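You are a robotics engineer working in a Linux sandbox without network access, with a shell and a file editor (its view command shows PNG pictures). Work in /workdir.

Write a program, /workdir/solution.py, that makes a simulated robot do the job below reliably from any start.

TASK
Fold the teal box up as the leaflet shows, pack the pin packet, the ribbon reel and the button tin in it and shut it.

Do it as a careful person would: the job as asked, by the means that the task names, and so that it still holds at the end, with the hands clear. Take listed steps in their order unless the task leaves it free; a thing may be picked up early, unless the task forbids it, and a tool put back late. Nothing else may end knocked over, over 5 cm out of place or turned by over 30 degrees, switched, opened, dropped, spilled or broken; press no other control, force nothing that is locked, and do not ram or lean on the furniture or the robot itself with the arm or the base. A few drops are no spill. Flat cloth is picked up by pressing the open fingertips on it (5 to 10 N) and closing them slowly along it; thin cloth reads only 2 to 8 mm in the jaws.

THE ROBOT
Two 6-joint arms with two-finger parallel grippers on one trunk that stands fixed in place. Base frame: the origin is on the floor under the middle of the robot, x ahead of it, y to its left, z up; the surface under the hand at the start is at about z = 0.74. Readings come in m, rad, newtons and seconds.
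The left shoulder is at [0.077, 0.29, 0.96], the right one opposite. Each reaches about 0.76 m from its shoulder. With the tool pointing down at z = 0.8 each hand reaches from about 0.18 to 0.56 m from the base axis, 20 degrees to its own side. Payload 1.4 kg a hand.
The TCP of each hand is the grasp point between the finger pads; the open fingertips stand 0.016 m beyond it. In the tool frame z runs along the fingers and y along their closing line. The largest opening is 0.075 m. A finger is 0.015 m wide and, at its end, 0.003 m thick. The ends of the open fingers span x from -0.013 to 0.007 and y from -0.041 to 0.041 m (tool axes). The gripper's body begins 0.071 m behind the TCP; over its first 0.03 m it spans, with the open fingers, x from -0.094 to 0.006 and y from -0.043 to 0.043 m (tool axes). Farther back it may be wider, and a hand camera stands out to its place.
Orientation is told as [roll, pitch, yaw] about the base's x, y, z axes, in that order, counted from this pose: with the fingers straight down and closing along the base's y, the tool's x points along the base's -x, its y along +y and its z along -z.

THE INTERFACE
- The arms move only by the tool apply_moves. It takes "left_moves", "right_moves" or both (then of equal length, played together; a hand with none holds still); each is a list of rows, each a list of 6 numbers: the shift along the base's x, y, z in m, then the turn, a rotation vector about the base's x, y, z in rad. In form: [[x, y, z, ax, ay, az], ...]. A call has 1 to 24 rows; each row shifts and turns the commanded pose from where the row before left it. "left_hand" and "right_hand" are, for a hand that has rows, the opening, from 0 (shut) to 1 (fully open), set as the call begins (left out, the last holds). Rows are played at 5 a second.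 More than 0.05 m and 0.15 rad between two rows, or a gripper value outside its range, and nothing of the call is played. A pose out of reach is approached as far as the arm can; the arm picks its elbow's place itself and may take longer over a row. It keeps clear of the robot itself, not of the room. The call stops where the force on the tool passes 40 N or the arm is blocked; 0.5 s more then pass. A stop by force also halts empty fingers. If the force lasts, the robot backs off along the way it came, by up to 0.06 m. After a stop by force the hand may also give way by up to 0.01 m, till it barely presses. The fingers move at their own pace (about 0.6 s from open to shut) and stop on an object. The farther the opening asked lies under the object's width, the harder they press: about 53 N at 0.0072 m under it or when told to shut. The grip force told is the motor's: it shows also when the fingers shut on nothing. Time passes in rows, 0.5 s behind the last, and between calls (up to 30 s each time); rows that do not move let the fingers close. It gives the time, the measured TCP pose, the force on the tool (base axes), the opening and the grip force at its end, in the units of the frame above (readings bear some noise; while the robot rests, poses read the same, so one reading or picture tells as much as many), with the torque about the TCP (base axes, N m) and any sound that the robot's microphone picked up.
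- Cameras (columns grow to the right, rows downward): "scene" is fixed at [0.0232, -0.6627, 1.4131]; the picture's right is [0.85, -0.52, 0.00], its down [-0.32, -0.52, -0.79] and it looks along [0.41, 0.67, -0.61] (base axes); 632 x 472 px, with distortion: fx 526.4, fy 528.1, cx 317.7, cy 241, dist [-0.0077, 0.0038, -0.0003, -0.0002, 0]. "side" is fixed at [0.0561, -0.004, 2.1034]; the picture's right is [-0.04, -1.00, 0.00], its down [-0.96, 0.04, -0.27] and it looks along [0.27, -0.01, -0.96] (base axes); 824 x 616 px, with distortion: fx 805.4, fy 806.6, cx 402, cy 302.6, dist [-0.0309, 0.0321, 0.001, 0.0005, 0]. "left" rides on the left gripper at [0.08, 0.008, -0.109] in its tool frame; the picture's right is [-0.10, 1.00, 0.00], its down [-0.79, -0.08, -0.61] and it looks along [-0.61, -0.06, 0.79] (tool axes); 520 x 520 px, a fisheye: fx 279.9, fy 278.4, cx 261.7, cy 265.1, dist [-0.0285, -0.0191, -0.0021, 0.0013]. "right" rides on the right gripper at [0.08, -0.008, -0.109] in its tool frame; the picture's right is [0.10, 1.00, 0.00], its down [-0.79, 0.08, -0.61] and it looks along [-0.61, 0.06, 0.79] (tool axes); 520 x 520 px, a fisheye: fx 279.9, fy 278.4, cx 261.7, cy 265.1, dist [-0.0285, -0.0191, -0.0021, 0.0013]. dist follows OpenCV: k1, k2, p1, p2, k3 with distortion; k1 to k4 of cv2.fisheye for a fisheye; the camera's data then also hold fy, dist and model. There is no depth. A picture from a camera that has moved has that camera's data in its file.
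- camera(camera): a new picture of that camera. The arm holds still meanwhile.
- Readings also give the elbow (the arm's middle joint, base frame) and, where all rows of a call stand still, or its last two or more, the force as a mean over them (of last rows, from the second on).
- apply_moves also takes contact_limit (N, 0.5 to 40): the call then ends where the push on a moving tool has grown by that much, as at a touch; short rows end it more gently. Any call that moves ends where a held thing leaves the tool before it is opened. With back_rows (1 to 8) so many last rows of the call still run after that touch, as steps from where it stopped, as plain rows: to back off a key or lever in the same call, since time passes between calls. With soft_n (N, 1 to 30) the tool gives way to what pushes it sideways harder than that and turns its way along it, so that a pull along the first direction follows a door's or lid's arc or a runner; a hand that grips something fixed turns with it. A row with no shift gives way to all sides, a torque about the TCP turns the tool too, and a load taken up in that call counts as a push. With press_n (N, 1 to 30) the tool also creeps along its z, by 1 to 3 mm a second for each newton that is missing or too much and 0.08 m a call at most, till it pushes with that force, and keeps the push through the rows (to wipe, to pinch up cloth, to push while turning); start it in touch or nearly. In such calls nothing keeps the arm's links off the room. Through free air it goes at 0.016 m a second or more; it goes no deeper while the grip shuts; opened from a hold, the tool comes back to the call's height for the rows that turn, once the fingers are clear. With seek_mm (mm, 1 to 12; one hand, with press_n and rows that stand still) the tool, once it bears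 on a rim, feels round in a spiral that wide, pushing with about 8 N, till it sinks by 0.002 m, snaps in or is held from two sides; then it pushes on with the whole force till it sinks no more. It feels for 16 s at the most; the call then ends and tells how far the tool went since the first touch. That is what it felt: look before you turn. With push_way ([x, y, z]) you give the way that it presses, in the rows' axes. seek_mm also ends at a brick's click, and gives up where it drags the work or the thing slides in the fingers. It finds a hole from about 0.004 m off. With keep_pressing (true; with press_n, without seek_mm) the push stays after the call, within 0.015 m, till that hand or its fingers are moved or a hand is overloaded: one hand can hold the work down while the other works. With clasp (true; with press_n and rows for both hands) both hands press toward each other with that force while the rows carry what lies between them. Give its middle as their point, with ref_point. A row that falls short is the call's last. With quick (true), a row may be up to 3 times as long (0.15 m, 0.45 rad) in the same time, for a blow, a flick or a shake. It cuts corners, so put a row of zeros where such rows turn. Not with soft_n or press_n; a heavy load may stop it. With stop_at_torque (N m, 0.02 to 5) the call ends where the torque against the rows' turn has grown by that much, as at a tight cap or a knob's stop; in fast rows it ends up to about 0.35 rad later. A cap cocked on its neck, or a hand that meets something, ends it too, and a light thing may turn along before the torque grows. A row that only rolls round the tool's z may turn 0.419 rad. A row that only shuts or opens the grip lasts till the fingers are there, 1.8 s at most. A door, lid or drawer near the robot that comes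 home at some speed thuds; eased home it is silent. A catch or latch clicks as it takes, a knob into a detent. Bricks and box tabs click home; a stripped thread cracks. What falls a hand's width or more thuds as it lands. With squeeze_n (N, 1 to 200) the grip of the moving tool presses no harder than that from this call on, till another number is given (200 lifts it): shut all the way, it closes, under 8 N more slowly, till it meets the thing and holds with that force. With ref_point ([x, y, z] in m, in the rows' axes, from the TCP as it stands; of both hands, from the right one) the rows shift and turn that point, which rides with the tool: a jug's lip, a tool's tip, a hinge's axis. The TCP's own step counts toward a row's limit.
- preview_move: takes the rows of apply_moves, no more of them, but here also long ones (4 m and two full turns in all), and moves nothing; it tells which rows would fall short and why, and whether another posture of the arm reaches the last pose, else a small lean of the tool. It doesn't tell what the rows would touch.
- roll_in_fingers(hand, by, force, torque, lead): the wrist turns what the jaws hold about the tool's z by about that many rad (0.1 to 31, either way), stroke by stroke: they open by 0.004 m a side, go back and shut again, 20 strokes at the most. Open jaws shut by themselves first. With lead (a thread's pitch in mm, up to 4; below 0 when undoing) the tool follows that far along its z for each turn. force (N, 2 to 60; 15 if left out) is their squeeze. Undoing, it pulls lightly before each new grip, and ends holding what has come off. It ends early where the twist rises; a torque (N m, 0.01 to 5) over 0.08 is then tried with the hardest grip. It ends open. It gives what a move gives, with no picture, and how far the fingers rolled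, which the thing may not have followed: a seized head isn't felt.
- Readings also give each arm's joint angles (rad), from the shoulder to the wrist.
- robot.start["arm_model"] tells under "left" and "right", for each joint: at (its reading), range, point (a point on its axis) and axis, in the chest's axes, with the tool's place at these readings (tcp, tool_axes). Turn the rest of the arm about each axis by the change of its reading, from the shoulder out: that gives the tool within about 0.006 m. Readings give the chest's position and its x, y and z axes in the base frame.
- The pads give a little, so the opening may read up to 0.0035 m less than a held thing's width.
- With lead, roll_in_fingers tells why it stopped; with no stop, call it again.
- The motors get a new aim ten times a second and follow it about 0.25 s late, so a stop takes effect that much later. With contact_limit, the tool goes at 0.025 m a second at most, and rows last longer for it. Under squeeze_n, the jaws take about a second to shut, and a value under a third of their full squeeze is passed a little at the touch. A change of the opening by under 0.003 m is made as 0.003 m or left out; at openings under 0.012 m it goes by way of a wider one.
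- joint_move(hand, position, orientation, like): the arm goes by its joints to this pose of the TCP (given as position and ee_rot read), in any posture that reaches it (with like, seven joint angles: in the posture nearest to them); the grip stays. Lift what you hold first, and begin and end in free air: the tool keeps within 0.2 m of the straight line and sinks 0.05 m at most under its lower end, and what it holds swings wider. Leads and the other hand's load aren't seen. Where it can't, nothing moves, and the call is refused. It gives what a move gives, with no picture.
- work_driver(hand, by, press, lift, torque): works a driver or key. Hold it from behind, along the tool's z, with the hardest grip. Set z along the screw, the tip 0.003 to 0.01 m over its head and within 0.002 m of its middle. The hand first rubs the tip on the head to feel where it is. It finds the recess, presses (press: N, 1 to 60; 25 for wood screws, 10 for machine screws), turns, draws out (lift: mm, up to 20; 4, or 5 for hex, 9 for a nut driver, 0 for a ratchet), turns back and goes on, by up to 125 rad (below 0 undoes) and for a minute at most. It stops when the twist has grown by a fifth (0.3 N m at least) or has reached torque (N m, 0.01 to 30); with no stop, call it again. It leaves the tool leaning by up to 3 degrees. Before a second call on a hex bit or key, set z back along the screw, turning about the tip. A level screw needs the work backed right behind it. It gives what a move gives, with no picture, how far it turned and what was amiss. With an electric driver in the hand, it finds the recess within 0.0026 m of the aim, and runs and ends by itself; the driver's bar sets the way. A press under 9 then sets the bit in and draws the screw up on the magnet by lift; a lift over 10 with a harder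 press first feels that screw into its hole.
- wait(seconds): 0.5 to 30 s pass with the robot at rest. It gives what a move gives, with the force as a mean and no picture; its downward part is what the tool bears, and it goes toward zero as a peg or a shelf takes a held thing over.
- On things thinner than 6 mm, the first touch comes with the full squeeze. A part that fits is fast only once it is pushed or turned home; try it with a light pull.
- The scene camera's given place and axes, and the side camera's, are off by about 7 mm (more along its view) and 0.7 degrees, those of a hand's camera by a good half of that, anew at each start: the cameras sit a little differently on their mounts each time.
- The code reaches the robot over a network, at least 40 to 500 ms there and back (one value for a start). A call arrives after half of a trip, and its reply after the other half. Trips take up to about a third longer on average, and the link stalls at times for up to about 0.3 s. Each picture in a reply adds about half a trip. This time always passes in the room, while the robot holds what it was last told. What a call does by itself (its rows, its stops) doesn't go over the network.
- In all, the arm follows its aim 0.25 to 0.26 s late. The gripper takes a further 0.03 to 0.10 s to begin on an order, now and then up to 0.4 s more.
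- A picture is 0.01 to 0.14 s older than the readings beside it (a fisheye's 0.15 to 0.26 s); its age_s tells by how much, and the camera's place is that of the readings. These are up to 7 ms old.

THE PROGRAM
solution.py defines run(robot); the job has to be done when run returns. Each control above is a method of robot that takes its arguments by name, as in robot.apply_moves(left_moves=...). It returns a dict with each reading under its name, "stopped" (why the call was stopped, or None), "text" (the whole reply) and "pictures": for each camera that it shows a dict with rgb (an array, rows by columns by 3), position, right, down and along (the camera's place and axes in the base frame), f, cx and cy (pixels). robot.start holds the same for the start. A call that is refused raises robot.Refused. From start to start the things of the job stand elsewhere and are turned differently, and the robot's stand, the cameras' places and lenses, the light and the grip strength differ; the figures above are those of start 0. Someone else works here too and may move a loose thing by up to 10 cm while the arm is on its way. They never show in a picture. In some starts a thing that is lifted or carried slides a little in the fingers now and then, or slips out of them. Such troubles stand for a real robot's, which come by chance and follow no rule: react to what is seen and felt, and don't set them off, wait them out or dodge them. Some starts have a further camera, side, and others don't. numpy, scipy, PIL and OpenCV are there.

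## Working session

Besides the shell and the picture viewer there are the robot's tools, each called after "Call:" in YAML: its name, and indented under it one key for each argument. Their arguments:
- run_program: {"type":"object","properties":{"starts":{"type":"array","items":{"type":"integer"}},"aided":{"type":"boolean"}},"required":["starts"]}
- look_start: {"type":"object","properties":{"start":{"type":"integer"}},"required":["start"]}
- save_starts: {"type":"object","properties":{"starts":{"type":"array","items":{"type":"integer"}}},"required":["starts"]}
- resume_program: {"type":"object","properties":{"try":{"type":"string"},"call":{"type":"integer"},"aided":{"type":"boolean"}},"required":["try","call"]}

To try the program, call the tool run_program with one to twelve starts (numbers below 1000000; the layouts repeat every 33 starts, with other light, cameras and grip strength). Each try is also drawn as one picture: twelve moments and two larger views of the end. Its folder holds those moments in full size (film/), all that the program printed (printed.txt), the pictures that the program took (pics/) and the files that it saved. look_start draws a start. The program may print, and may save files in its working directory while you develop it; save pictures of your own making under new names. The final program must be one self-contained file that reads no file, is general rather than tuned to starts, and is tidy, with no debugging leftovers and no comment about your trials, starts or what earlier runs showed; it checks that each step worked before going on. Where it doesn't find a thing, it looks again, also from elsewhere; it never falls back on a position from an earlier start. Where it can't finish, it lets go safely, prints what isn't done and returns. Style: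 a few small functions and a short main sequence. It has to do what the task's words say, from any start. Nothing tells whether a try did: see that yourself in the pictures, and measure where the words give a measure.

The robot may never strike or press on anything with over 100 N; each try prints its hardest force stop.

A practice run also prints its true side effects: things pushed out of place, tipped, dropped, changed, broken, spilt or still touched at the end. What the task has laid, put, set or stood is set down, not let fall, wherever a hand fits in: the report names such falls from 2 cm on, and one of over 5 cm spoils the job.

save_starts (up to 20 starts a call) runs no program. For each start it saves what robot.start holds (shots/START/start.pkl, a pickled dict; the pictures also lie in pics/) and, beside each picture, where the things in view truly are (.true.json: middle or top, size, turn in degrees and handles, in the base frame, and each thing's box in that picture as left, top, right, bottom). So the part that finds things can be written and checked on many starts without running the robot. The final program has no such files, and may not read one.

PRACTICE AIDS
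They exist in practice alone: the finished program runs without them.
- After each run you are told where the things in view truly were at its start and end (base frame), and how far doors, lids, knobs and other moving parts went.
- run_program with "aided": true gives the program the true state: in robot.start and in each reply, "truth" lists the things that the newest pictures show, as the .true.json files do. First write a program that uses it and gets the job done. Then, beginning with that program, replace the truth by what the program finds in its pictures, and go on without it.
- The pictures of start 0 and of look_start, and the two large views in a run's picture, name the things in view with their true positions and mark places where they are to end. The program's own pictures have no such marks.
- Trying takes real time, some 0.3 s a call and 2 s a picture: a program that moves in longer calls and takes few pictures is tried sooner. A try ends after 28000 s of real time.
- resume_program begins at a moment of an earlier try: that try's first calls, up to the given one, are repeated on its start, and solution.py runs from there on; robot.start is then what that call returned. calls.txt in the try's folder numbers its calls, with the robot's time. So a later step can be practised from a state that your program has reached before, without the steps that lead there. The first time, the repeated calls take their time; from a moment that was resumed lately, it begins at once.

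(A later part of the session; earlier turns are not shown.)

```bash
cd /workdir; ls; ls src dev old; wc -l src/*.py dev/*.py; cat src/a_base.py src/b_arm.py
```

```text
dev
old
pics
runs
shots
solution.py
src
start0
view
dev:
__pycache__
avg.py
avg2.py
blank.npy
cam.py
clash.py
dry.py
fing.pkl
fing.py
flatfit.py
fr.py
geo.py
kin.py
kp.py
lib.py
ops.py
plan.py
pose.pkl
prev.py
prev2.py
prevrows.pkl
reach.py
rect.pkl
sheet.py
show.sh
summ.py
t1.py
trays.pkl
trays.py

old:
clamp041.py
click040.py
close_ok.py
lib.py
src
wings045.py

src:
a_base.py
b_arm.py
c_cam.py
d_box.py
   65 src/a_base.py
  207 src/b_arm.py
   81 src/c_cam.py
  183 src/d_box.py
   23 dev/avg.py
   47 dev/avg2.py
   15 dev/cam.py
   28 dev/clash.py
   29 dev/dry.py
   62 dev/fing.py
   70 dev/flatfit.py
   19 dev/fr.py
   31 dev/geo.py
   40 dev/kin.py
   17 dev/kp.py
   80 dev/lib.py
  287 dev/ops.py
   15 dev/plan.py
   16 dev/prev.py
   15 dev/prev2.py
   22 dev/reach.py
   14 dev/sheet.py
   11 dev/summ.py
   10 dev/t1.py
   20 dev/trays.py
 1407 total
import cv2
import numpy as np
from scipy.ndimage import map_coordinates
from scipy.optimize import least_squares
from scipy.spatial.transform import Rotation

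# Lengths are in mm, hinge angles in degrees, joint angles in rad, poses are 4 x 4 matrices.
HANDS = ("left", "right")
TABLE = 740.0
X, Y, Z = np.eye(3)
DOWN = np.diag([-1.0, 1.0, -1.0])


class Trouble(Exception):
    """A step that could not be done."""


# ---------------------------------------------------------------- geometry

def turn(vector):
    return cv2.Rodrigues(np.asarray(vector, float))[0]


def turn_of(rotation):
    return Rotation.from_matrix(rotation).as_rotvec()


def spin(axis, degrees):
    return turn(np.asarray(axis, float) * np.radians(degrees))


def pose(position=(0, 0, 0), rotation=np.eye(3)):
    out = np.eye(4)
    out[:3, :3], out[:3, 3] = rotation, position
    return out


def about(point, rotation):
    return pose(point - rotation @ point, rotation)


def inverse(frame):
    return pose(-frame[:3, :3].T @ frame[:3, 3], frame[:3, :3].T)


def carry(frame, points):
    return np.asarray(points, float) @ frame[:3, :3].T + frame[:3, 3]


def unit(vector):
    return np.asarray(vector, float) / np.maximum(np.linalg.norm(vector, axis=-1, keepdims=True), 1e-9)


def between(a, b, share):
    return pose(a[:3, 3] + share * (b[:3, 3] - a[:3, 3]),
                turn(share * turn_of(b[:3, :3] @ a[:3, :3].T)) @ a[:3, :3])


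def step_between(a, b):
    return np.r_[b[:3, 3] - a[:3, 3], turn_of(b[:3, :3] @ a[:3, :3].T)]


def nudged(frame, step):
    return pose(frame[:3, 3] + step[:3], turn(step[3:]) @ frame[:3, :3])


# ---------------------------------------------------------------- arms

LIMITS = np.array([[-2.5, -1.536, 0.035, -1.536, -1.536, -2.059], [2.5, 2.059, 3.054, 1.536, 1.536, 2.059]])
AXES = np.array([Z, Y, Y, Y, X, Z])
LINKS = np.array([(20, 0, 0), (0, 0, 264), (-60, 0, 245), (0, 0, 74), (0, 0, 0), (44, 0, 166.3)])
STIFFNESS = 1000 * np.array([80.0, 80, 80, 10, 10, 10])   # N mm / rad
FRICTION = np.array([7.0, 21, 16, 15, 16, 15]) / 1000     # rad that a joint trails its command
OPEN = 75.0
TIP = np.array([0, 0, 16.0])
# Balls (x, y, z, radius) round a hand, in its tool frame.
HAND_BALLS = np.array([(x, y, -78, 27) for x in (-18, -70) for y in (-38, 0, 38)] + [
    (-44, 0, -125, 40), (-44, 0, -170, 42), (35, 0, -118, 22), (80, 0, -118, 28), (-24, 0, -40, 30), (-8, 0, -12, 15)])


def pushing(tool, force, at=TIP, torque=(0, 0, 0)):
    """A stop of a route where the tool's point at pushes with a force."""
    return tool, np.r_[force, np.cross(tool[:3, :3] @ at, force) + torque]


def hand_at(point, along, closing, at=TIP):
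    """The tool pose that has its point at there, with the fingers along one way and closing along another."""
    z = unit(along)
    y = unit(closing - z * (z @ closing))
    rotation = np.c_[np.cross(y, z), y, z]
    return pose(point - rotation @ at, rotation)


class Arm:
    """Kinematics of one arm, with what is known of its friction and of its reading's error."""

    def __init__(self, name, start):
        self.name = name
        self.base = 1000 * np.array(start["chest position"]) + (60, 300 if name == "left" else -300, 0)
        self.error, self.mount = np.zeros(6), None
        self.read(start)
        self.begin_at(self.joints)

    def begin_at(self, joints):
        self.aim, self.sent, self.command = joints.copy(), joints.copy(), self.forward(joints)
        self.way, self.load, self.trail = np.zeros(6), np.zeros(6), np.array([FRICTION, -FRICTION])

    def read(self, reply):
        rotation = Rotation.from_euler("xyz", reply[self.name + "_ee_rot"]).as_matrix() @ DOWN
        self.joints = self.solve(pose(1000 * np.array(reply[self.name + "_position"]), rotation))[0]
        self.gap = 1000 * reply[self.name + "_finger_gap"]
        self.force = np.array(reply[self.name + "_wrist_force"])

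    def chain(self, joints):
        """The point and the axis of each joint, and the tool's pose."""
        points, axes, rotation = [self.base], [], np.eye(3)
        for axis, link, angle in zip(AXES, LINKS, joints):
            axes.append(rotation @ axis)
            rotation = rotation @ turn(axis * angle)
            points.append(points[-1] + rotation @ link)
        return np.array(points[:-1]), np.array(axes), pose(points[-1], rotation)

    def forward(self, joints):
        return self.chain(joints)[2]

    def solve(self, tool):
        """Joint angles for a tool pose, and how far (rad) they keep from their limits."""
        x, y, z = carry(tool, -LINKS[5]) - self.base
        swivel = np.arctan2(y, x)
        wrist = turn(-swivel * Z) @ tool[:3, :3]
        pitch = np.arctan2(wrist[0, 2], wrist[2, 2]) % (2 * np.pi)
        out, up = np.hypot(x, y) - LINKS[0, 0] - LINKS[3, 2] * np.sin(pitch), z - LINKS[3, 2] * np.cos(pitch)
        upper, fore = np.linalg.norm(LINKS[1:3], axis=1)
        stretch = (out ** 2 + up ** 2 - upper ** 2 - fore ** 2) / (2 * upper * fore)
        bend = np.arccos(np.clip(stretch, -1, 1))
        shoulder = np.arctan2(out, up) - np.arctan2(fore * np.sin(bend), upper + fore * np.cos(bend))
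        elbow = bend - np.arctan2(LINKS[2, 0], LINKS[2, 2])
        joints = np.array([swivel, shoulder, elbow, pitch - shoulder - elbow,
                           -np.arcsin(np.clip(wrist[1, 2], -1, 1)), np.arctan2(wrist[1, 0], wrist[1, 1])])
        return joints, min((joints - LIMITS[0]).min(), (LIMITS[1] - joints).min(), 2 * (0.98 - stretch))

    def balls(self, joints):
        points, _, tool = self.chain(joints)
        return np.r_[np.c_[carry(tool, HAND_BALLS[:, :3]), HAND_BALLS[:, 3]],
                     np.c_[np.linspace(points[2], points[3], 6), [42] * 6]]

    def room(self, stops):
        """How far (rad, or their like) a route keeps from the joints' ends and from the robot's stand."""
        least = np.inf
        for stop in stops:
            joints, room = self.solve(stop[0] if isinstance(stop, tuple) else stop)
            balls = self.balls(joints)
            x, y, z = (balls[:, :3] - self.base).T
            stand = np.linalg.norm(np.maximum([x - 115, np.abs(balls[:, 1]) - 435, z + 48], 0), axis=0)
            column = np.hypot(np.hypot(x, y), np.maximum(z - 80, 0)) - 65
            least = min(least, room, ((np.minimum(stand, column) - balls[:, 3]).min() - 8) / 150)
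        return least

    def where(self):
        return self.forward(self.joints + self.error)

    def goal(self):
        return self.forward(self.aim + self.error)

    def row(self, target, load):
        """The row that brings the tool to a true pose, where it exerts load (force, torque about the TCP)."""
        true, room = self.solve(target)
        if room < -0.02:
            raise Trouble(f"the {self.name} hand cannot reach {target[:3, 3].round()}")
        aim = true - self.error
        self.way = np.clip(self.way + (aim - self.aim) / 0.001, -1, 1)
        self.aim, self.load = aim, load
        points, axes, _ = self.chain(true)
        torque = np.cross(axes, target[:3, 3] - points) @ load[:3] + axes @ load[3:]
        lead = np.where(self.way > 0, self.trail[0], self.trail[1]) * np.abs(self.way)
        bend = torque / STIFFNESS
        bend /= max(1, np.linalg.norm(bend @ axes) / 0.29, np.linalg.norm(bend @ np.cross(axes, target[:3, 3] - points)) / 112)
        self.sent = np.clip(aim + lead + bend, LIMITS[0] + 0.01, LIMITS[1] - 0.01)
        command = self.forward(self.sent)
        step, self.command = step_between(self.command, command), command
        return step * [0.001, 0.001, 0.001, 1, 1, 1]

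    def learn_friction(self, before):
        moved = self.joints - before
        for side, ran in enumerate([(moved > 0.004) & (self.way > 0.99), (moved < -0.004) & (self.way < -0.99)]):
            change = np.clip(self.sent - self.joints - self.trail[side], -0.008, 0.008)
            self.trail[side] += 0.4 * change * ran

    def line(self, stops, speed=15.0):
        """Rows along straight lines through stops, each a pose or a (pose, load); speed is in mm a row."""
        here, load, path = self.goal(), self.load, []
        for stop in stops:
            target, push = stop if isinstance(stop, tuple) else (stop, np.zeros(6))
            step = step_between(here, target)
            count = 1 + int(max(np.linalg.norm(step[:3]), 150 * np.linalg.norm(step[3:]),
                                3 * np.linalg.norm((push - load)[:3])) / speed)
            path += [(between(here, target, k / count), load + (push - load) * k / count)
                     for k in range(1, count + 1)]
            here, load = target, push
        return path

    def swing(self, target):
        """Rows through free air that turn each joint evenly, and never sink under the lower end."""
        first, last = self.aim + self.error, self.solve(target)[0]
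        floor = min(self.goal()[2, 3], target[2, 3])
        count = 2 + int(max(np.abs(last - first).max() / 0.13, np.linalg.norm((target - self.goal())[:3, 3]) / 40))
        tools = [self.forward(joints) for joints in np.linspace(first, last, count)[1:]]
        raised = [pose(max(0, floor - tool[2, 3]) * Z) @ tool for tool in tools]
        return [(high if self.solve(high)[1] > 0 else tool, np.zeros(6)) for tool, high in zip(tools, raised)]


def clearance(these, those):
    return (np.linalg.norm(these[:, None, :3] - those[:, :3], axis=-1) - these[:, 3:] - those[:, 3]).min()


class Rig:
    """Both arms and the cameras."""

    def __init__(self, robot):
        self.robot = robot
        self.arms = {name: Arm(name, robot.start) for name in HANDS}
        self.heard = ""

    def take_in(self, reply):
        self.reply = reply
        for arm in self.arms.values():
            arm.read(reply)

    def play(self, paths, gaps=None, rest=0, free=False, **options):
        """Run lists of (pose, load), one a row, on one or both hands."""
        count = max(len(path) for path in paths.values())
        before = {name: self.arms[name].joints for name in paths}
        rows = []
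        for index in range(count):
            steps = {name: self.arms[name].row(*path[min(index, len(path) - 1)]) for name, path in paths.items()}
            parts = 1 + int(max(max(np.linalg.norm(s[:3]) / 0.048, np.linalg.norm(s[3:]) / 0.145)
                                for s in steps.values()))
            rows += [{name: (step / parts).tolist() for name, step in steps.items()}] * parts
        rows += [{name: [0.0] * 6 for name in paths}] * rest
        options.update({name + "_hand": gap / OPEN for name, gap in (gaps or {}).items()})
        for first in range(0, len(rows), 24):
            moves = {name + "_moves": [row[name] for row in rows[first:first + 24]] for name in paths}
            self.take_in(self.robot.apply_moves(**moves, **options))
            if self.reply["stopped"] or "out of reach" in self.reply["text"]:
                for name in paths:
                    self.arms[name].begin_at(self.arms[name].joints)
                raise Trouble("a move was cut short: " + str(self.reply["stopped"] or "out of reach"))
        if free:
            for name in paths:
                self.arms[name].learn_friction(before[name])

    def move(self, name, *stops, speed=15.0, gap=None, **options):
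        self.play({name: self.arms[name].line(stops, speed)}, None if gap is None else {name: gap}, **options)

    def swing(self, name, target, gap=None):
        self.play({name: self.arms[name].swing(target)}, None if gap is None else {name: gap}, rest=1, free=True)

    def settle(self, name, target=None, within=1.0, tries=3):
        """Creep to a pose in free air till the readings agree with it."""
        arm = self.arms[name]
        target = arm.goal() if target is None else target
        for _ in range(tries):
            off = step_between(arm.where(), target)
            if np.linalg.norm(off[:3]) < within and np.linalg.norm(off[3:]) < 0.02:
                return
            short, arm.aim = arm.sent - arm.joints, arm.joints.copy()
            for side, stuck in enumerate([short > arm.trail[0], short < arm.trail[1]]):
                arm.trail[side] += np.clip(short - arm.trail[side], -0.008, 0.008) * stuck
            self.move(name, target, speed=6, rest=1, free=True)

    def picture(self, camera):
        return self.robot.camera(camera=camera)["pictures"][camera]
```

```bash
cd /workdir; cat src/c_cam.py src/d_box.py dev/lib.py
```

```text
# ---------------------------------------------------------------- cameras

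class View:
    """A picture with its lens and the pose of its camera (x right, y down, z along the view)."""

    def __init__(self, picture):
        self.lens, self.rgb = picture, np.asarray(picture["rgb"])
        axes = np.array([picture["right"], picture["down"], picture["along"]], float).T
        self.pose = pose(1000 * np.array(picture["position"]), turn(turn_of(axes)))
        self.colour = cv2.GaussianBlur(self.rgb.astype(np.float32), (0, 0), 0.6)
        red, green, blue = np.moveaxis(self.colour, -1, 0)
        self.teal = (green + blue - 2 * red) / (red + green + blue + 30)

    def project(self, points, camera=None):
        lens, k = self.lens, self.lens["dist"]
        x, y, z = np.moveaxis(carry(inverse(self.pose if camera is None else camera), points), -1, 0)
        if lens["model"] == "fisheye":
            radius = np.maximum(np.hypot(x, y), 1e-9)
            angle = np.arctan2(radius, z)
            scale = angle * np.polyval([k[3], k[2], k[1], k[0], 1], np.minimum(angle ** 2, 2.5)) / radius
            u, v = x * scale, y * scale
        else:
            a, b = x / np.maximum(z, 1), y / np.maximum(z, 1)
            r2 = a * a + b * b
            scale = np.polyval([k[4], k[1], k[0], 1], np.minimum(r2, 1))
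            u = a * scale + 2 * k[2] * a * b + k[3] * (r2 + 2 * a * a)
            v = b * scale + 2 * k[3] * a * b + k[2] * (r2 + 2 * b * b)
        return np.stack([lens["f"] * u + lens["cx"], lens["fy"] * v + lens["cy"]], -1)

    def across(self, points, tangents, camera=None):
        """Pixels of points on an edge, and the edge's normals in the picture."""
        pixels = self.project(points, camera)
        along = unit(self.project(points + 0.5 * tangents, camera) - pixels)
        return pixels, np.c_[along[:, 1], -along[:, 0]]

    def sample(self, image, pixels):
        if image.ndim == 3:
            return np.stack([self.sample(image[..., k], pixels) for k in range(3)], -1)
        return map_coordinates(image, [pixels[..., 1], pixels[..., 0]], order=1)


def peaks(strength, offsets):
    """Place and height of the highest peak in each row."""
    best, rows = np.clip(strength.argmax(1), 1, strength.shape[1] - 2), np.arange(len(strength))
    a, b, c = (strength[rows, best + k] for k in (-1, 0, 1))
    shift = np.clip(0.5 * (a - c) / np.minimum(a - 2 * b + c, -1e-3), -1, 1)
    return offsets[best] + shift * (offsets[1] - offsets[0]), b


def finger_edges():
    """Points and tangents of the open fingers' outline as the hand's camera sees it, in the tool frame."""
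    lines = [[(6, 40.3, 15), (6, 44.7, -10)], [(6, 46.4, -15), (6, 60.8, -50)], [(6, 37.9, 15.5), (6, 39.5, 15.5)],
             [(-6.5, 37.5, 14), (-18.7, 37.5, 0)], [(-18.7, 37.5, 0), (-34.8, 37.5, -25)]]
    points, tangents = [], []
    for a, b in np.concatenate([lines, np.array(lines) * [1, -1, 1]]):
        count = 3 + int(np.linalg.norm(b - a) / 2.5)
        points += list(np.linspace(a, b, count))
        tangents += [unit(b - a)] * count
    return np.array(points), np.array(tangents)


def find_mount(view, name):
    """The pose of a hand's camera in its tool frame, from the open fingers in its picture."""
    s = 1 if name == "right" else -1
    axes = np.array([[0.0975 * s, 0.9952, 0], [-0.787, 0.0771 * s, -0.6121], [-0.6092, 0.0596 * s, 0.7908]]).T
    built, shift = pose([80, -8 * s, -109], turn(turn_of(axes))), np.zeros(6)
    points, tangents = finger_edges()
    for reach in (14, 10, 7, 5, 3, 2, 2):
        pixels, normals = view.across(points, tangents, nudged(built, shift))
        offsets = np.arange(-reach - 0.5, reach + 0.6, 0.5)
        colours = view.sample(view.colour, pixels[:, None] + normals[:, None] * offsets[:, None])
        change = colours[:, 2:] - colours[:, :-2]
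        offset, height = peaks(np.linalg.norm(change - 0.7 * change.mean(-1, keepdims=True), axis=-1), offsets[1:-1])
        found, normals = pixels + normals * offset[:, None], normals * (height > 4)[:, None]
        fit = least_squares(lambda x: np.r_[((view.project(points, nudged(built, x)) - found) * normals).sum(1),
                                            x[:3] / 4, x[3:] / 0.005],
                            shift, loss="soft_l1", f_scale=0.5, x_scale=[1, 1, 1, 0.01, 0.01, 0.01])
        shift = fit.x
    return nudged(built, shift), np.mean(np.minimum(np.abs(fit.fun[:-6]), 2) + (height <= 4))


# ---------------------------------------------------------------- the box

# The box's frame: the origin is under the middle of its bottom, y runs toward the lid, z up.
CARD = 2.7


def both_ways(half):
    return half + [(-x, y) for x, y in reversed(half)]


def blank_panels():
    """For each panel of the flat blank: its parent, a point of its crease, the way away from it, its outline."""
    panels = {
        "bottom": (None, (0, 0), (0, 1), both_ways([(81.5, -76.6), (81.5, 76.6)])),
        "front": ("bottom", (0, -76.6), (0, -1), both_ways([(82.6, -119.7), (82.6, -76.6)])),
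        "rim": ("front", (0, -119.7), (0, -1), both_ways([(78.6, -126.4), (78.8, -119.7)])),
        "inner": ("rim", (0, -126.4), (0, -1), both_ways([(27, -166.3), (29, -169), (61, -169), (63, -166.3),
                                                          (75.7, -166.3), (78.6, -126.4)])),
        "back": ("bottom", (0, 76.6), (0, 1), both_ways([(81.5, 76.6), (81.5, 119.7)])),
        "lid": ("back", (0, 119.7), (0, 1), both_ways([(77.1, 119.7), (77.1, 262.7)])),
        "flap": ("lid", (0, 262.7), (0, 1), both_ways([(72.7, 262.7), (60.5, 298.5)])),
    }
    for side, s in (("left", -1), ("right", 1)):
        for name, parent, (x, y), (dx, dy), outline in [
            ("side", "bottom", (81.5, 0), (1, 0), [(81.5, -73.2), (124.6, -73.2), (124.6, 73.2), (81.5, 73.2)]),
            ("front ear", side + " side", (103.5, -73.2), (0, -1),
             [(84.7, -73.2), (84.7, -127.3), (112, -127.3), (122.6, -107), (122.6, -73.2)]),
            ("back ear", side + " side", (103.5, 73.2), (0, 1),
             [(84.7, 73.2), (122.6, 73.2), (122.6, 104), (112.5, 124.5), (84.7, 124.5)]),
            ("wing", "lid", (77.1, 191.2), (1, 0),
             [(77.1, 126), (86.5, 130), (97, 140), (104, 150), (112, 166.5), (112, 244), (77.1, 257.5)]),
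        ]:
            panels[f"{side} {name}"] = (parent, (s * x, y), (s * dx, dy), [(s * u, v) for u, v in outline[::s]])
    return panels


PANELS = blank_panels()
HINGES = list(PANELS)[1:]


def crease(name):
    """A panel's own frame in the flat blank: x along its crease, y away from it, z to its inner face."""
    _, point, away, _ = PANELS[name]
    away = np.r_[away, 0.0]
    return pose(np.r_[point, CARD / 2], np.c_[np.cross(away, Z), away, Z])


CREASES = {name: crease(name) for name in PANELS}
OUTLINES = {name: carry(inverse(CREASES[name]), np.c_[panel[3], [CARD / 2] * len(panel[3])])[:, :2]
            for name, panel in PANELS.items()}


class Box:
    """Where the box is believed to be, and how far each crease is folded."""

    def __init__(self, place, angles=None):
        self.place = np.array(place, float)
        self.angles = dict(angles or dict.fromkeys(HINGES, 0.0))

    def frame(self):
        return pose([self.place[0], self.place[1], TABLE], spin(Z, self.place[2]))

    def bent(self, angles):
        return Box(self.place, {**self.angles, **angles})

    def panels(self):
        frames = {"bottom": self.frame() @ CREASES["bottom"]}
        for name in HINGES:
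            parent = PANELS[name][0]
            frames[name] = (frames[parent] @ inverse(CREASES[parent]) @ CREASES[name]
                            @ pose(rotation=spin(X, self.angles[name])))
        return frames

    def hinge(self, name):
        """The frame that a panel has when its own crease is flat."""
        return self.bent({name: 0.0}).panels()[name]


def inside(outline, points, margin=0.0):
    """Which points lie in the hull of an outline, widened by margin."""
    hull = cv2.convexHull(outline.astype(np.float32))[:, 0].astype(float)
    along = unit(np.roll(hull, -1, 0) - hull)
    out = np.c_[along[:, 1], -along[:, 0]]
    return (points @ out.T - (hull * out).sum(1)).max(-1) < margin


def first_hit(frames, eye, points):
    """How far along the ray from eye to each point (1 is at the point) the box is first met."""
    nearest = np.full(len(points), np.inf)
    for name, frame in frames.items():
        start, ends = carry(inverse(frame), eye), carry(inverse(frame), points)
        for face in (-CARD / 2, CARD / 2):
            share = (face - start[2]) / (ends[:, 2] - start[2] + 1e-9)
            hit = (share > 0) & inside(OUTLINES[name], start[:2] + share[:, None] * (ends - start)[:, :2])
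            nearest = np.where(hit, np.minimum(nearest, share), nearest)
    return nearest


def rim_points(name, spacing=4.0):
    """Points round a panel's outline with the outward normals there, in its own frame."""
    outline, points, normals = OUTLINES[name], [], []
    for a, b in zip(outline, np.roll(outline, -1, 0)):
        length = np.linalg.norm(b - a)
        if length > 6:
            along, count = (b - a) / length, int(length / spacing)
            points += [a + along * (1.5 + (length - 3) * (k + 0.5) / count) for k in range(count)]
            normals += [(along[1], -along[0])] * count
    return np.pad(points, ((0, 0), (0, 1))), np.pad(normals, ((0, 0), (0, 1)))


RIMS = {name: rim_points(name) for name in PANELS}


def box_edges(box, view, camera):
    """The box's visible edges: panel, place in it, pixel, outward normal, and whether no card lies behind."""
    frames, eye, parts = box.panels(), camera[:3, 3], []
    for index, (name, frame) in enumerate(frames.items()):
        points, out = RIMS[name]
        seen_from = carry(inverse(frame), eye)
        facing = np.where(((seen_from - points) * out).sum(1) > 0, -1, 1)
        local = points + np.outer(facing * np.sign(seen_from[2]) * CARD / 2, Z)
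        world, along = carry(frame, local), np.cross(Z, out) @ frame[:3, :3].T
        aside = unit(np.cross(along, world - eye))
        aside *= np.sign((aside * (world - carry(frame, points - out))).sum(1))[:, None]
        parts.append((np.full(len(points), index), local, world, along, aside))
    panel, local, world, along, aside = (np.concatenate(column) for column in zip(*parts))
    distance = np.linalg.norm(world - eye, axis=1)
    beyond = world + aside * (2.5 * distance / view.lens["f"])[:, None]
    behind = np.minimum(first_hit(frames, eye, beyond), first_hit(frames, eye, (world + beyond) / 2))
    pixels, normals = view.across(world, along, camera)
    normals *= np.sign(((view.project(beyond, camera) - pixels) * normals).sum(1))[:, None]
    keep = ((behind - 1) * distance > 6) & ((first_hit(frames, eye, world - 0.3 * aside) - 1) * distance > -6)
    keep &= (pixels > 3).all(1) & (pixels < np.array(view.rgb.shape[1::-1]) - 4).all(1)
    return panel[keep], local[keep], pixels[keep], normals[keep], np.isinf(behind[keep])


def match_outline(box, view, camera, reach):
    """Pair points of the box's outline with the nearest edge between card and table in the picture."""
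    panel, local, pixels, normals, clear = box_edges(box, view, camera)
    panel, local, pixels, normals = panel[clear], local[clear], pixels[clear], normals[clear]
    offsets = np.arange(-reach - 3, reach + 3.1, 0.5)
    line = pixels[:, None] + normals[:, None] * offsets[:, None]
    teal, red = view.sample(view.teal, line), view.sample(view.colour[..., 0], line)
    rise = red[:, 7:-5] - red[:, 5:-7]
    border = (teal[:, :-12] > 0.12) & (teal[:, 12:] < -0.08)
    offset, height = peaks(rise * border, offsets[6:-6])
    good = height > 3
    return panel[good], local[good], (pixels + normals * offset[:, None])[good], normals[good]


def fit_box(box, view, camera_at, camera_spread, place_spread, hinge_spread, reaches=(20, 12, 7, 4, 3, 2)):
    """Fit the camera's error, the box's place and some of its hinges to a picture; spreads are the priors."""
    spread = np.r_[camera_spread, place_spread, list(hinge_spread.values())]
    count = len(camera_spread)

    def state(x):
        x = x * spread
        angles = {name: box.angles[name] + change for name, change in zip(hinge_spread, x[count + 3:])}
        return Box(box.place + x[count:count + 3], {**box.angles, **angles}), camera_at(x[:count])

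    def misses(x):
        trial, camera = state(x)
        frames = np.array(list(trial.panels().values()))[panel]
        world = np.einsum("kij,kj->ki", frames[:, :3, :3], local) + frames[:, :3, 3]
        return ((view.project(world, camera) - found) * normals).sum(1)

    x, miss = np.zeros(len(spread)), np.zeros(0)
    for reach in reaches:
        trial, camera = state(x)
        panel, local, found, normals = match_outline(trial, view, camera, reach)
        miss = misses(x)
        slope = np.array([(misses(x + 1e-3 * e) - miss) / 1e-3 for e in np.eye(len(x))]).T
        step = np.zeros(len(x))
        for scale in reach * np.array([0.6, 0.4, 0.3, 0.2, 0.15, 0.15]):
            weight = 1 / (1 + ((miss + slope @ step) / scale) ** 2) ** 2 / max(0.8, scale) ** 2
            normal = slope.T @ (weight[:, None] * slope) + np.eye(len(x))
            step = -np.linalg.solve(normal, slope.T @ (weight * miss) + x)
        x = x + step
        miss = miss + slope @ step
    doubt = np.sqrt(np.diag(np.linalg.inv(normal))) * spread
    return state(x)[0], x[:count] * spread[:count], int((np.abs(miss) < 0.7).sum()), doubt

import glob,os
exec(compile(''.join(open(f).read() for f in sorted(glob.glob('/workdir/src/[a-x]_*.py'))),'lib','exec'))
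import json,pickle
np.set_printoptions(precision=1,suppress=True,linewidth=220)
POSE={s:np.array([1000*p[0],1000*p[1],np.degrees(p[2])]) for s,p in pickle.load(open('/workdir/dev/pose.pkl','rb')).items()}
def load(f):
    c=json.load(open(f.replace('.png','.json')));c['rgb']=cv2.imread(f)[...,::-1];return c
def start(s): return pickle.load(open(f'/workdir/shots/{s}/start.pkl','rb'))
def overlay(box,view,camera,k=2):
    im=cv2.resize(view.rgb[...,::-1],None,fx=k,fy=k,interpolation=cv2.INTER_CUBIC)
    _,_,px,n,cl=box_edges(box,view,camera)
    for p,c in zip(px,cl): cv2.circle(im,tuple(int(round((v+.5)*k-.5)) for v in p),1,(0,0,255) if c else (0,255,255),-1)
    return im
NAMES={'inner wall':'inner','wall top':'rim','front wall':'front','back wall':'back','left lid wing':'left wing','right lid wing':'right wing','lid flap':'flap'}
def truth(reply):
    T=reply.get('truth') or []
    T=T['things'] if isinstance(T,dict) else T
    a={};pl=None;oth={}
    for t in T:
        n=t['name']
        if n=='teal box': pl=np.array([1000*t['centre'][0],1000*t['centre'][1],t['yaw'],1000*t['centre'][2],t['tilt']])
        elif 'now' in t: n=n[9:];a[NAMES.get(n,n)]=t['now'];oth[NAMES.get(n,n)]=t
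        else: oth[n]=t
    return pl,a,oth
SH={'front':'F','rim':'Rim','inner':'In','back':'B','lid':'Lid','flap':'Fl','left side':'LS','right side':'RS','left front ear':'LF','right front ear':'RF','left back ear':'LB','right back ear':'RB','left wing':'LW','right wing':'RW'}
def fmt(a): return ' '.join(f'{SH[n]}{a[n]:.0f}' for n in HINGES if n in a and abs(a[n])>1.5)
def tell(rig,tag,h=None,F=None):
    pl,a,_=truth(rig.reply);s=f'{tag}: t{rig.reply["t"]:.0f} {pl} {fmt(a)}'
    if h:
        arm=rig.arms[h];F=np.eye(4) if F is None else F
        s+=f' | tip {carry(inverse(F)@arm.where(),[0,0,16])} f {F[:3,:3].T@arm.force} gap {arm.gap:.1f}'
    print(s)
def hand(F,point,z,y,at=(0,0,16)):
    z=unit(z);y=unit(np.asarray(y,float)-z*(z@y));R=np.c_[np.cross(y,z),y,z]
    return F@pose(np.asarray(point,float)-R@at,R)
def calib(rig,h,box,hinges={}):
    arm=rig.arms[h];v=View(rig.picture(h));q=arm.joints+arm.error
    b,x,n,d=fit_box(box,v,lambda x:arm.forward(q+x)@arm.mount,[0.04]*6 if not arm.error.any() else [0.008]*6,[0.01]*3,hinges)
    w=arm.where();arm.error=arm.error+x;print('calib',h,n,1000*arm.error,carry(arm.where(),[0,0,16])-carry(w,[0,0,16]))
    return b
def save(rig,name='state.pkl',**k):
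    pickle.dump((rig.arms,k),open(name,'wb'))
def tbox(rig,box,guess={},place=None):
    pl,a,_=truth(rig.reply);return Box(pl[:3] if pl is not None else box.place if place is None else place,{**box.angles,**guess,**a})
RIGS=[]
def look(rig,h): rig.picture(h)
def best(arm,f):
    "flip with the easier wrist"
    c=[]
    for sg in (1,-1):
        q,m=arm.solve(f(sg),np.r_[arm.joints[:3],0,0,0] if 0 else arm.joints);c.append((m>1,abs(q[5]),sg))
    return min(c)[2]
def pinch(P,p,psi,sg):
    a=np.array([np.sin(np.radians(psi)),np.cos(np.radians(psi)),0])
    return hand(P,[p[0],p[1],0],-a,Z*sg)
import re
class Spy:
    "numbers the calls, prints odd replies"
    def __init__(s,robot,n=0): s.r=robot;s.n=n;s.start=robot.start;s.Refused=robot.Refused;s.seen=set()
    def __getattr__(s,k):
        f=getattr(s.r,k)
        def g(**a):
            out=f(**a);s.n+=1;s.last=out
            for l in out['text'].split('\n'):
                if not re.match(r'(t|left_[\w ]+|right_[\w ]+|chest \w+|truth|taken): ',l) and k!='camera':
                    key=re.sub(r'[-\d.]+','',l)
                    if 'joints allow' in l: continue
                    if key not in s.seen or 'short' in l or 'measured' in l: print(f'[{s.n}]',l[:330])
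                    s.seen.add(key)
            return out
        return g
def mark(rig,tag,**k):
    n=rig.robot.n;d={a:b for a,b in rig.__dict__.items() if a not in('robot','reply')}
    pickle.dump((d,k,n),open(f'{tag}.pkl','wb'));print(f'mark {tag}: call {n}')
def again(robot,run,tag):
    d,k,n=pickle.load(open(sorted(glob.glob(f'/workdir/runs/{run:03d}_*/{tag}.pkl'))[0],'rb'))
    rig=Rig.__new__(Rig);rig.__dict__.update(d);rig.robot=Spy(robot,n);RIGS.append(rig);return rig,k

def zof(rig,n):
    t=truth(rig.reply)[2].get(n);return None if t is None else round(1000*t['centre'][2]-741.5,1)
```

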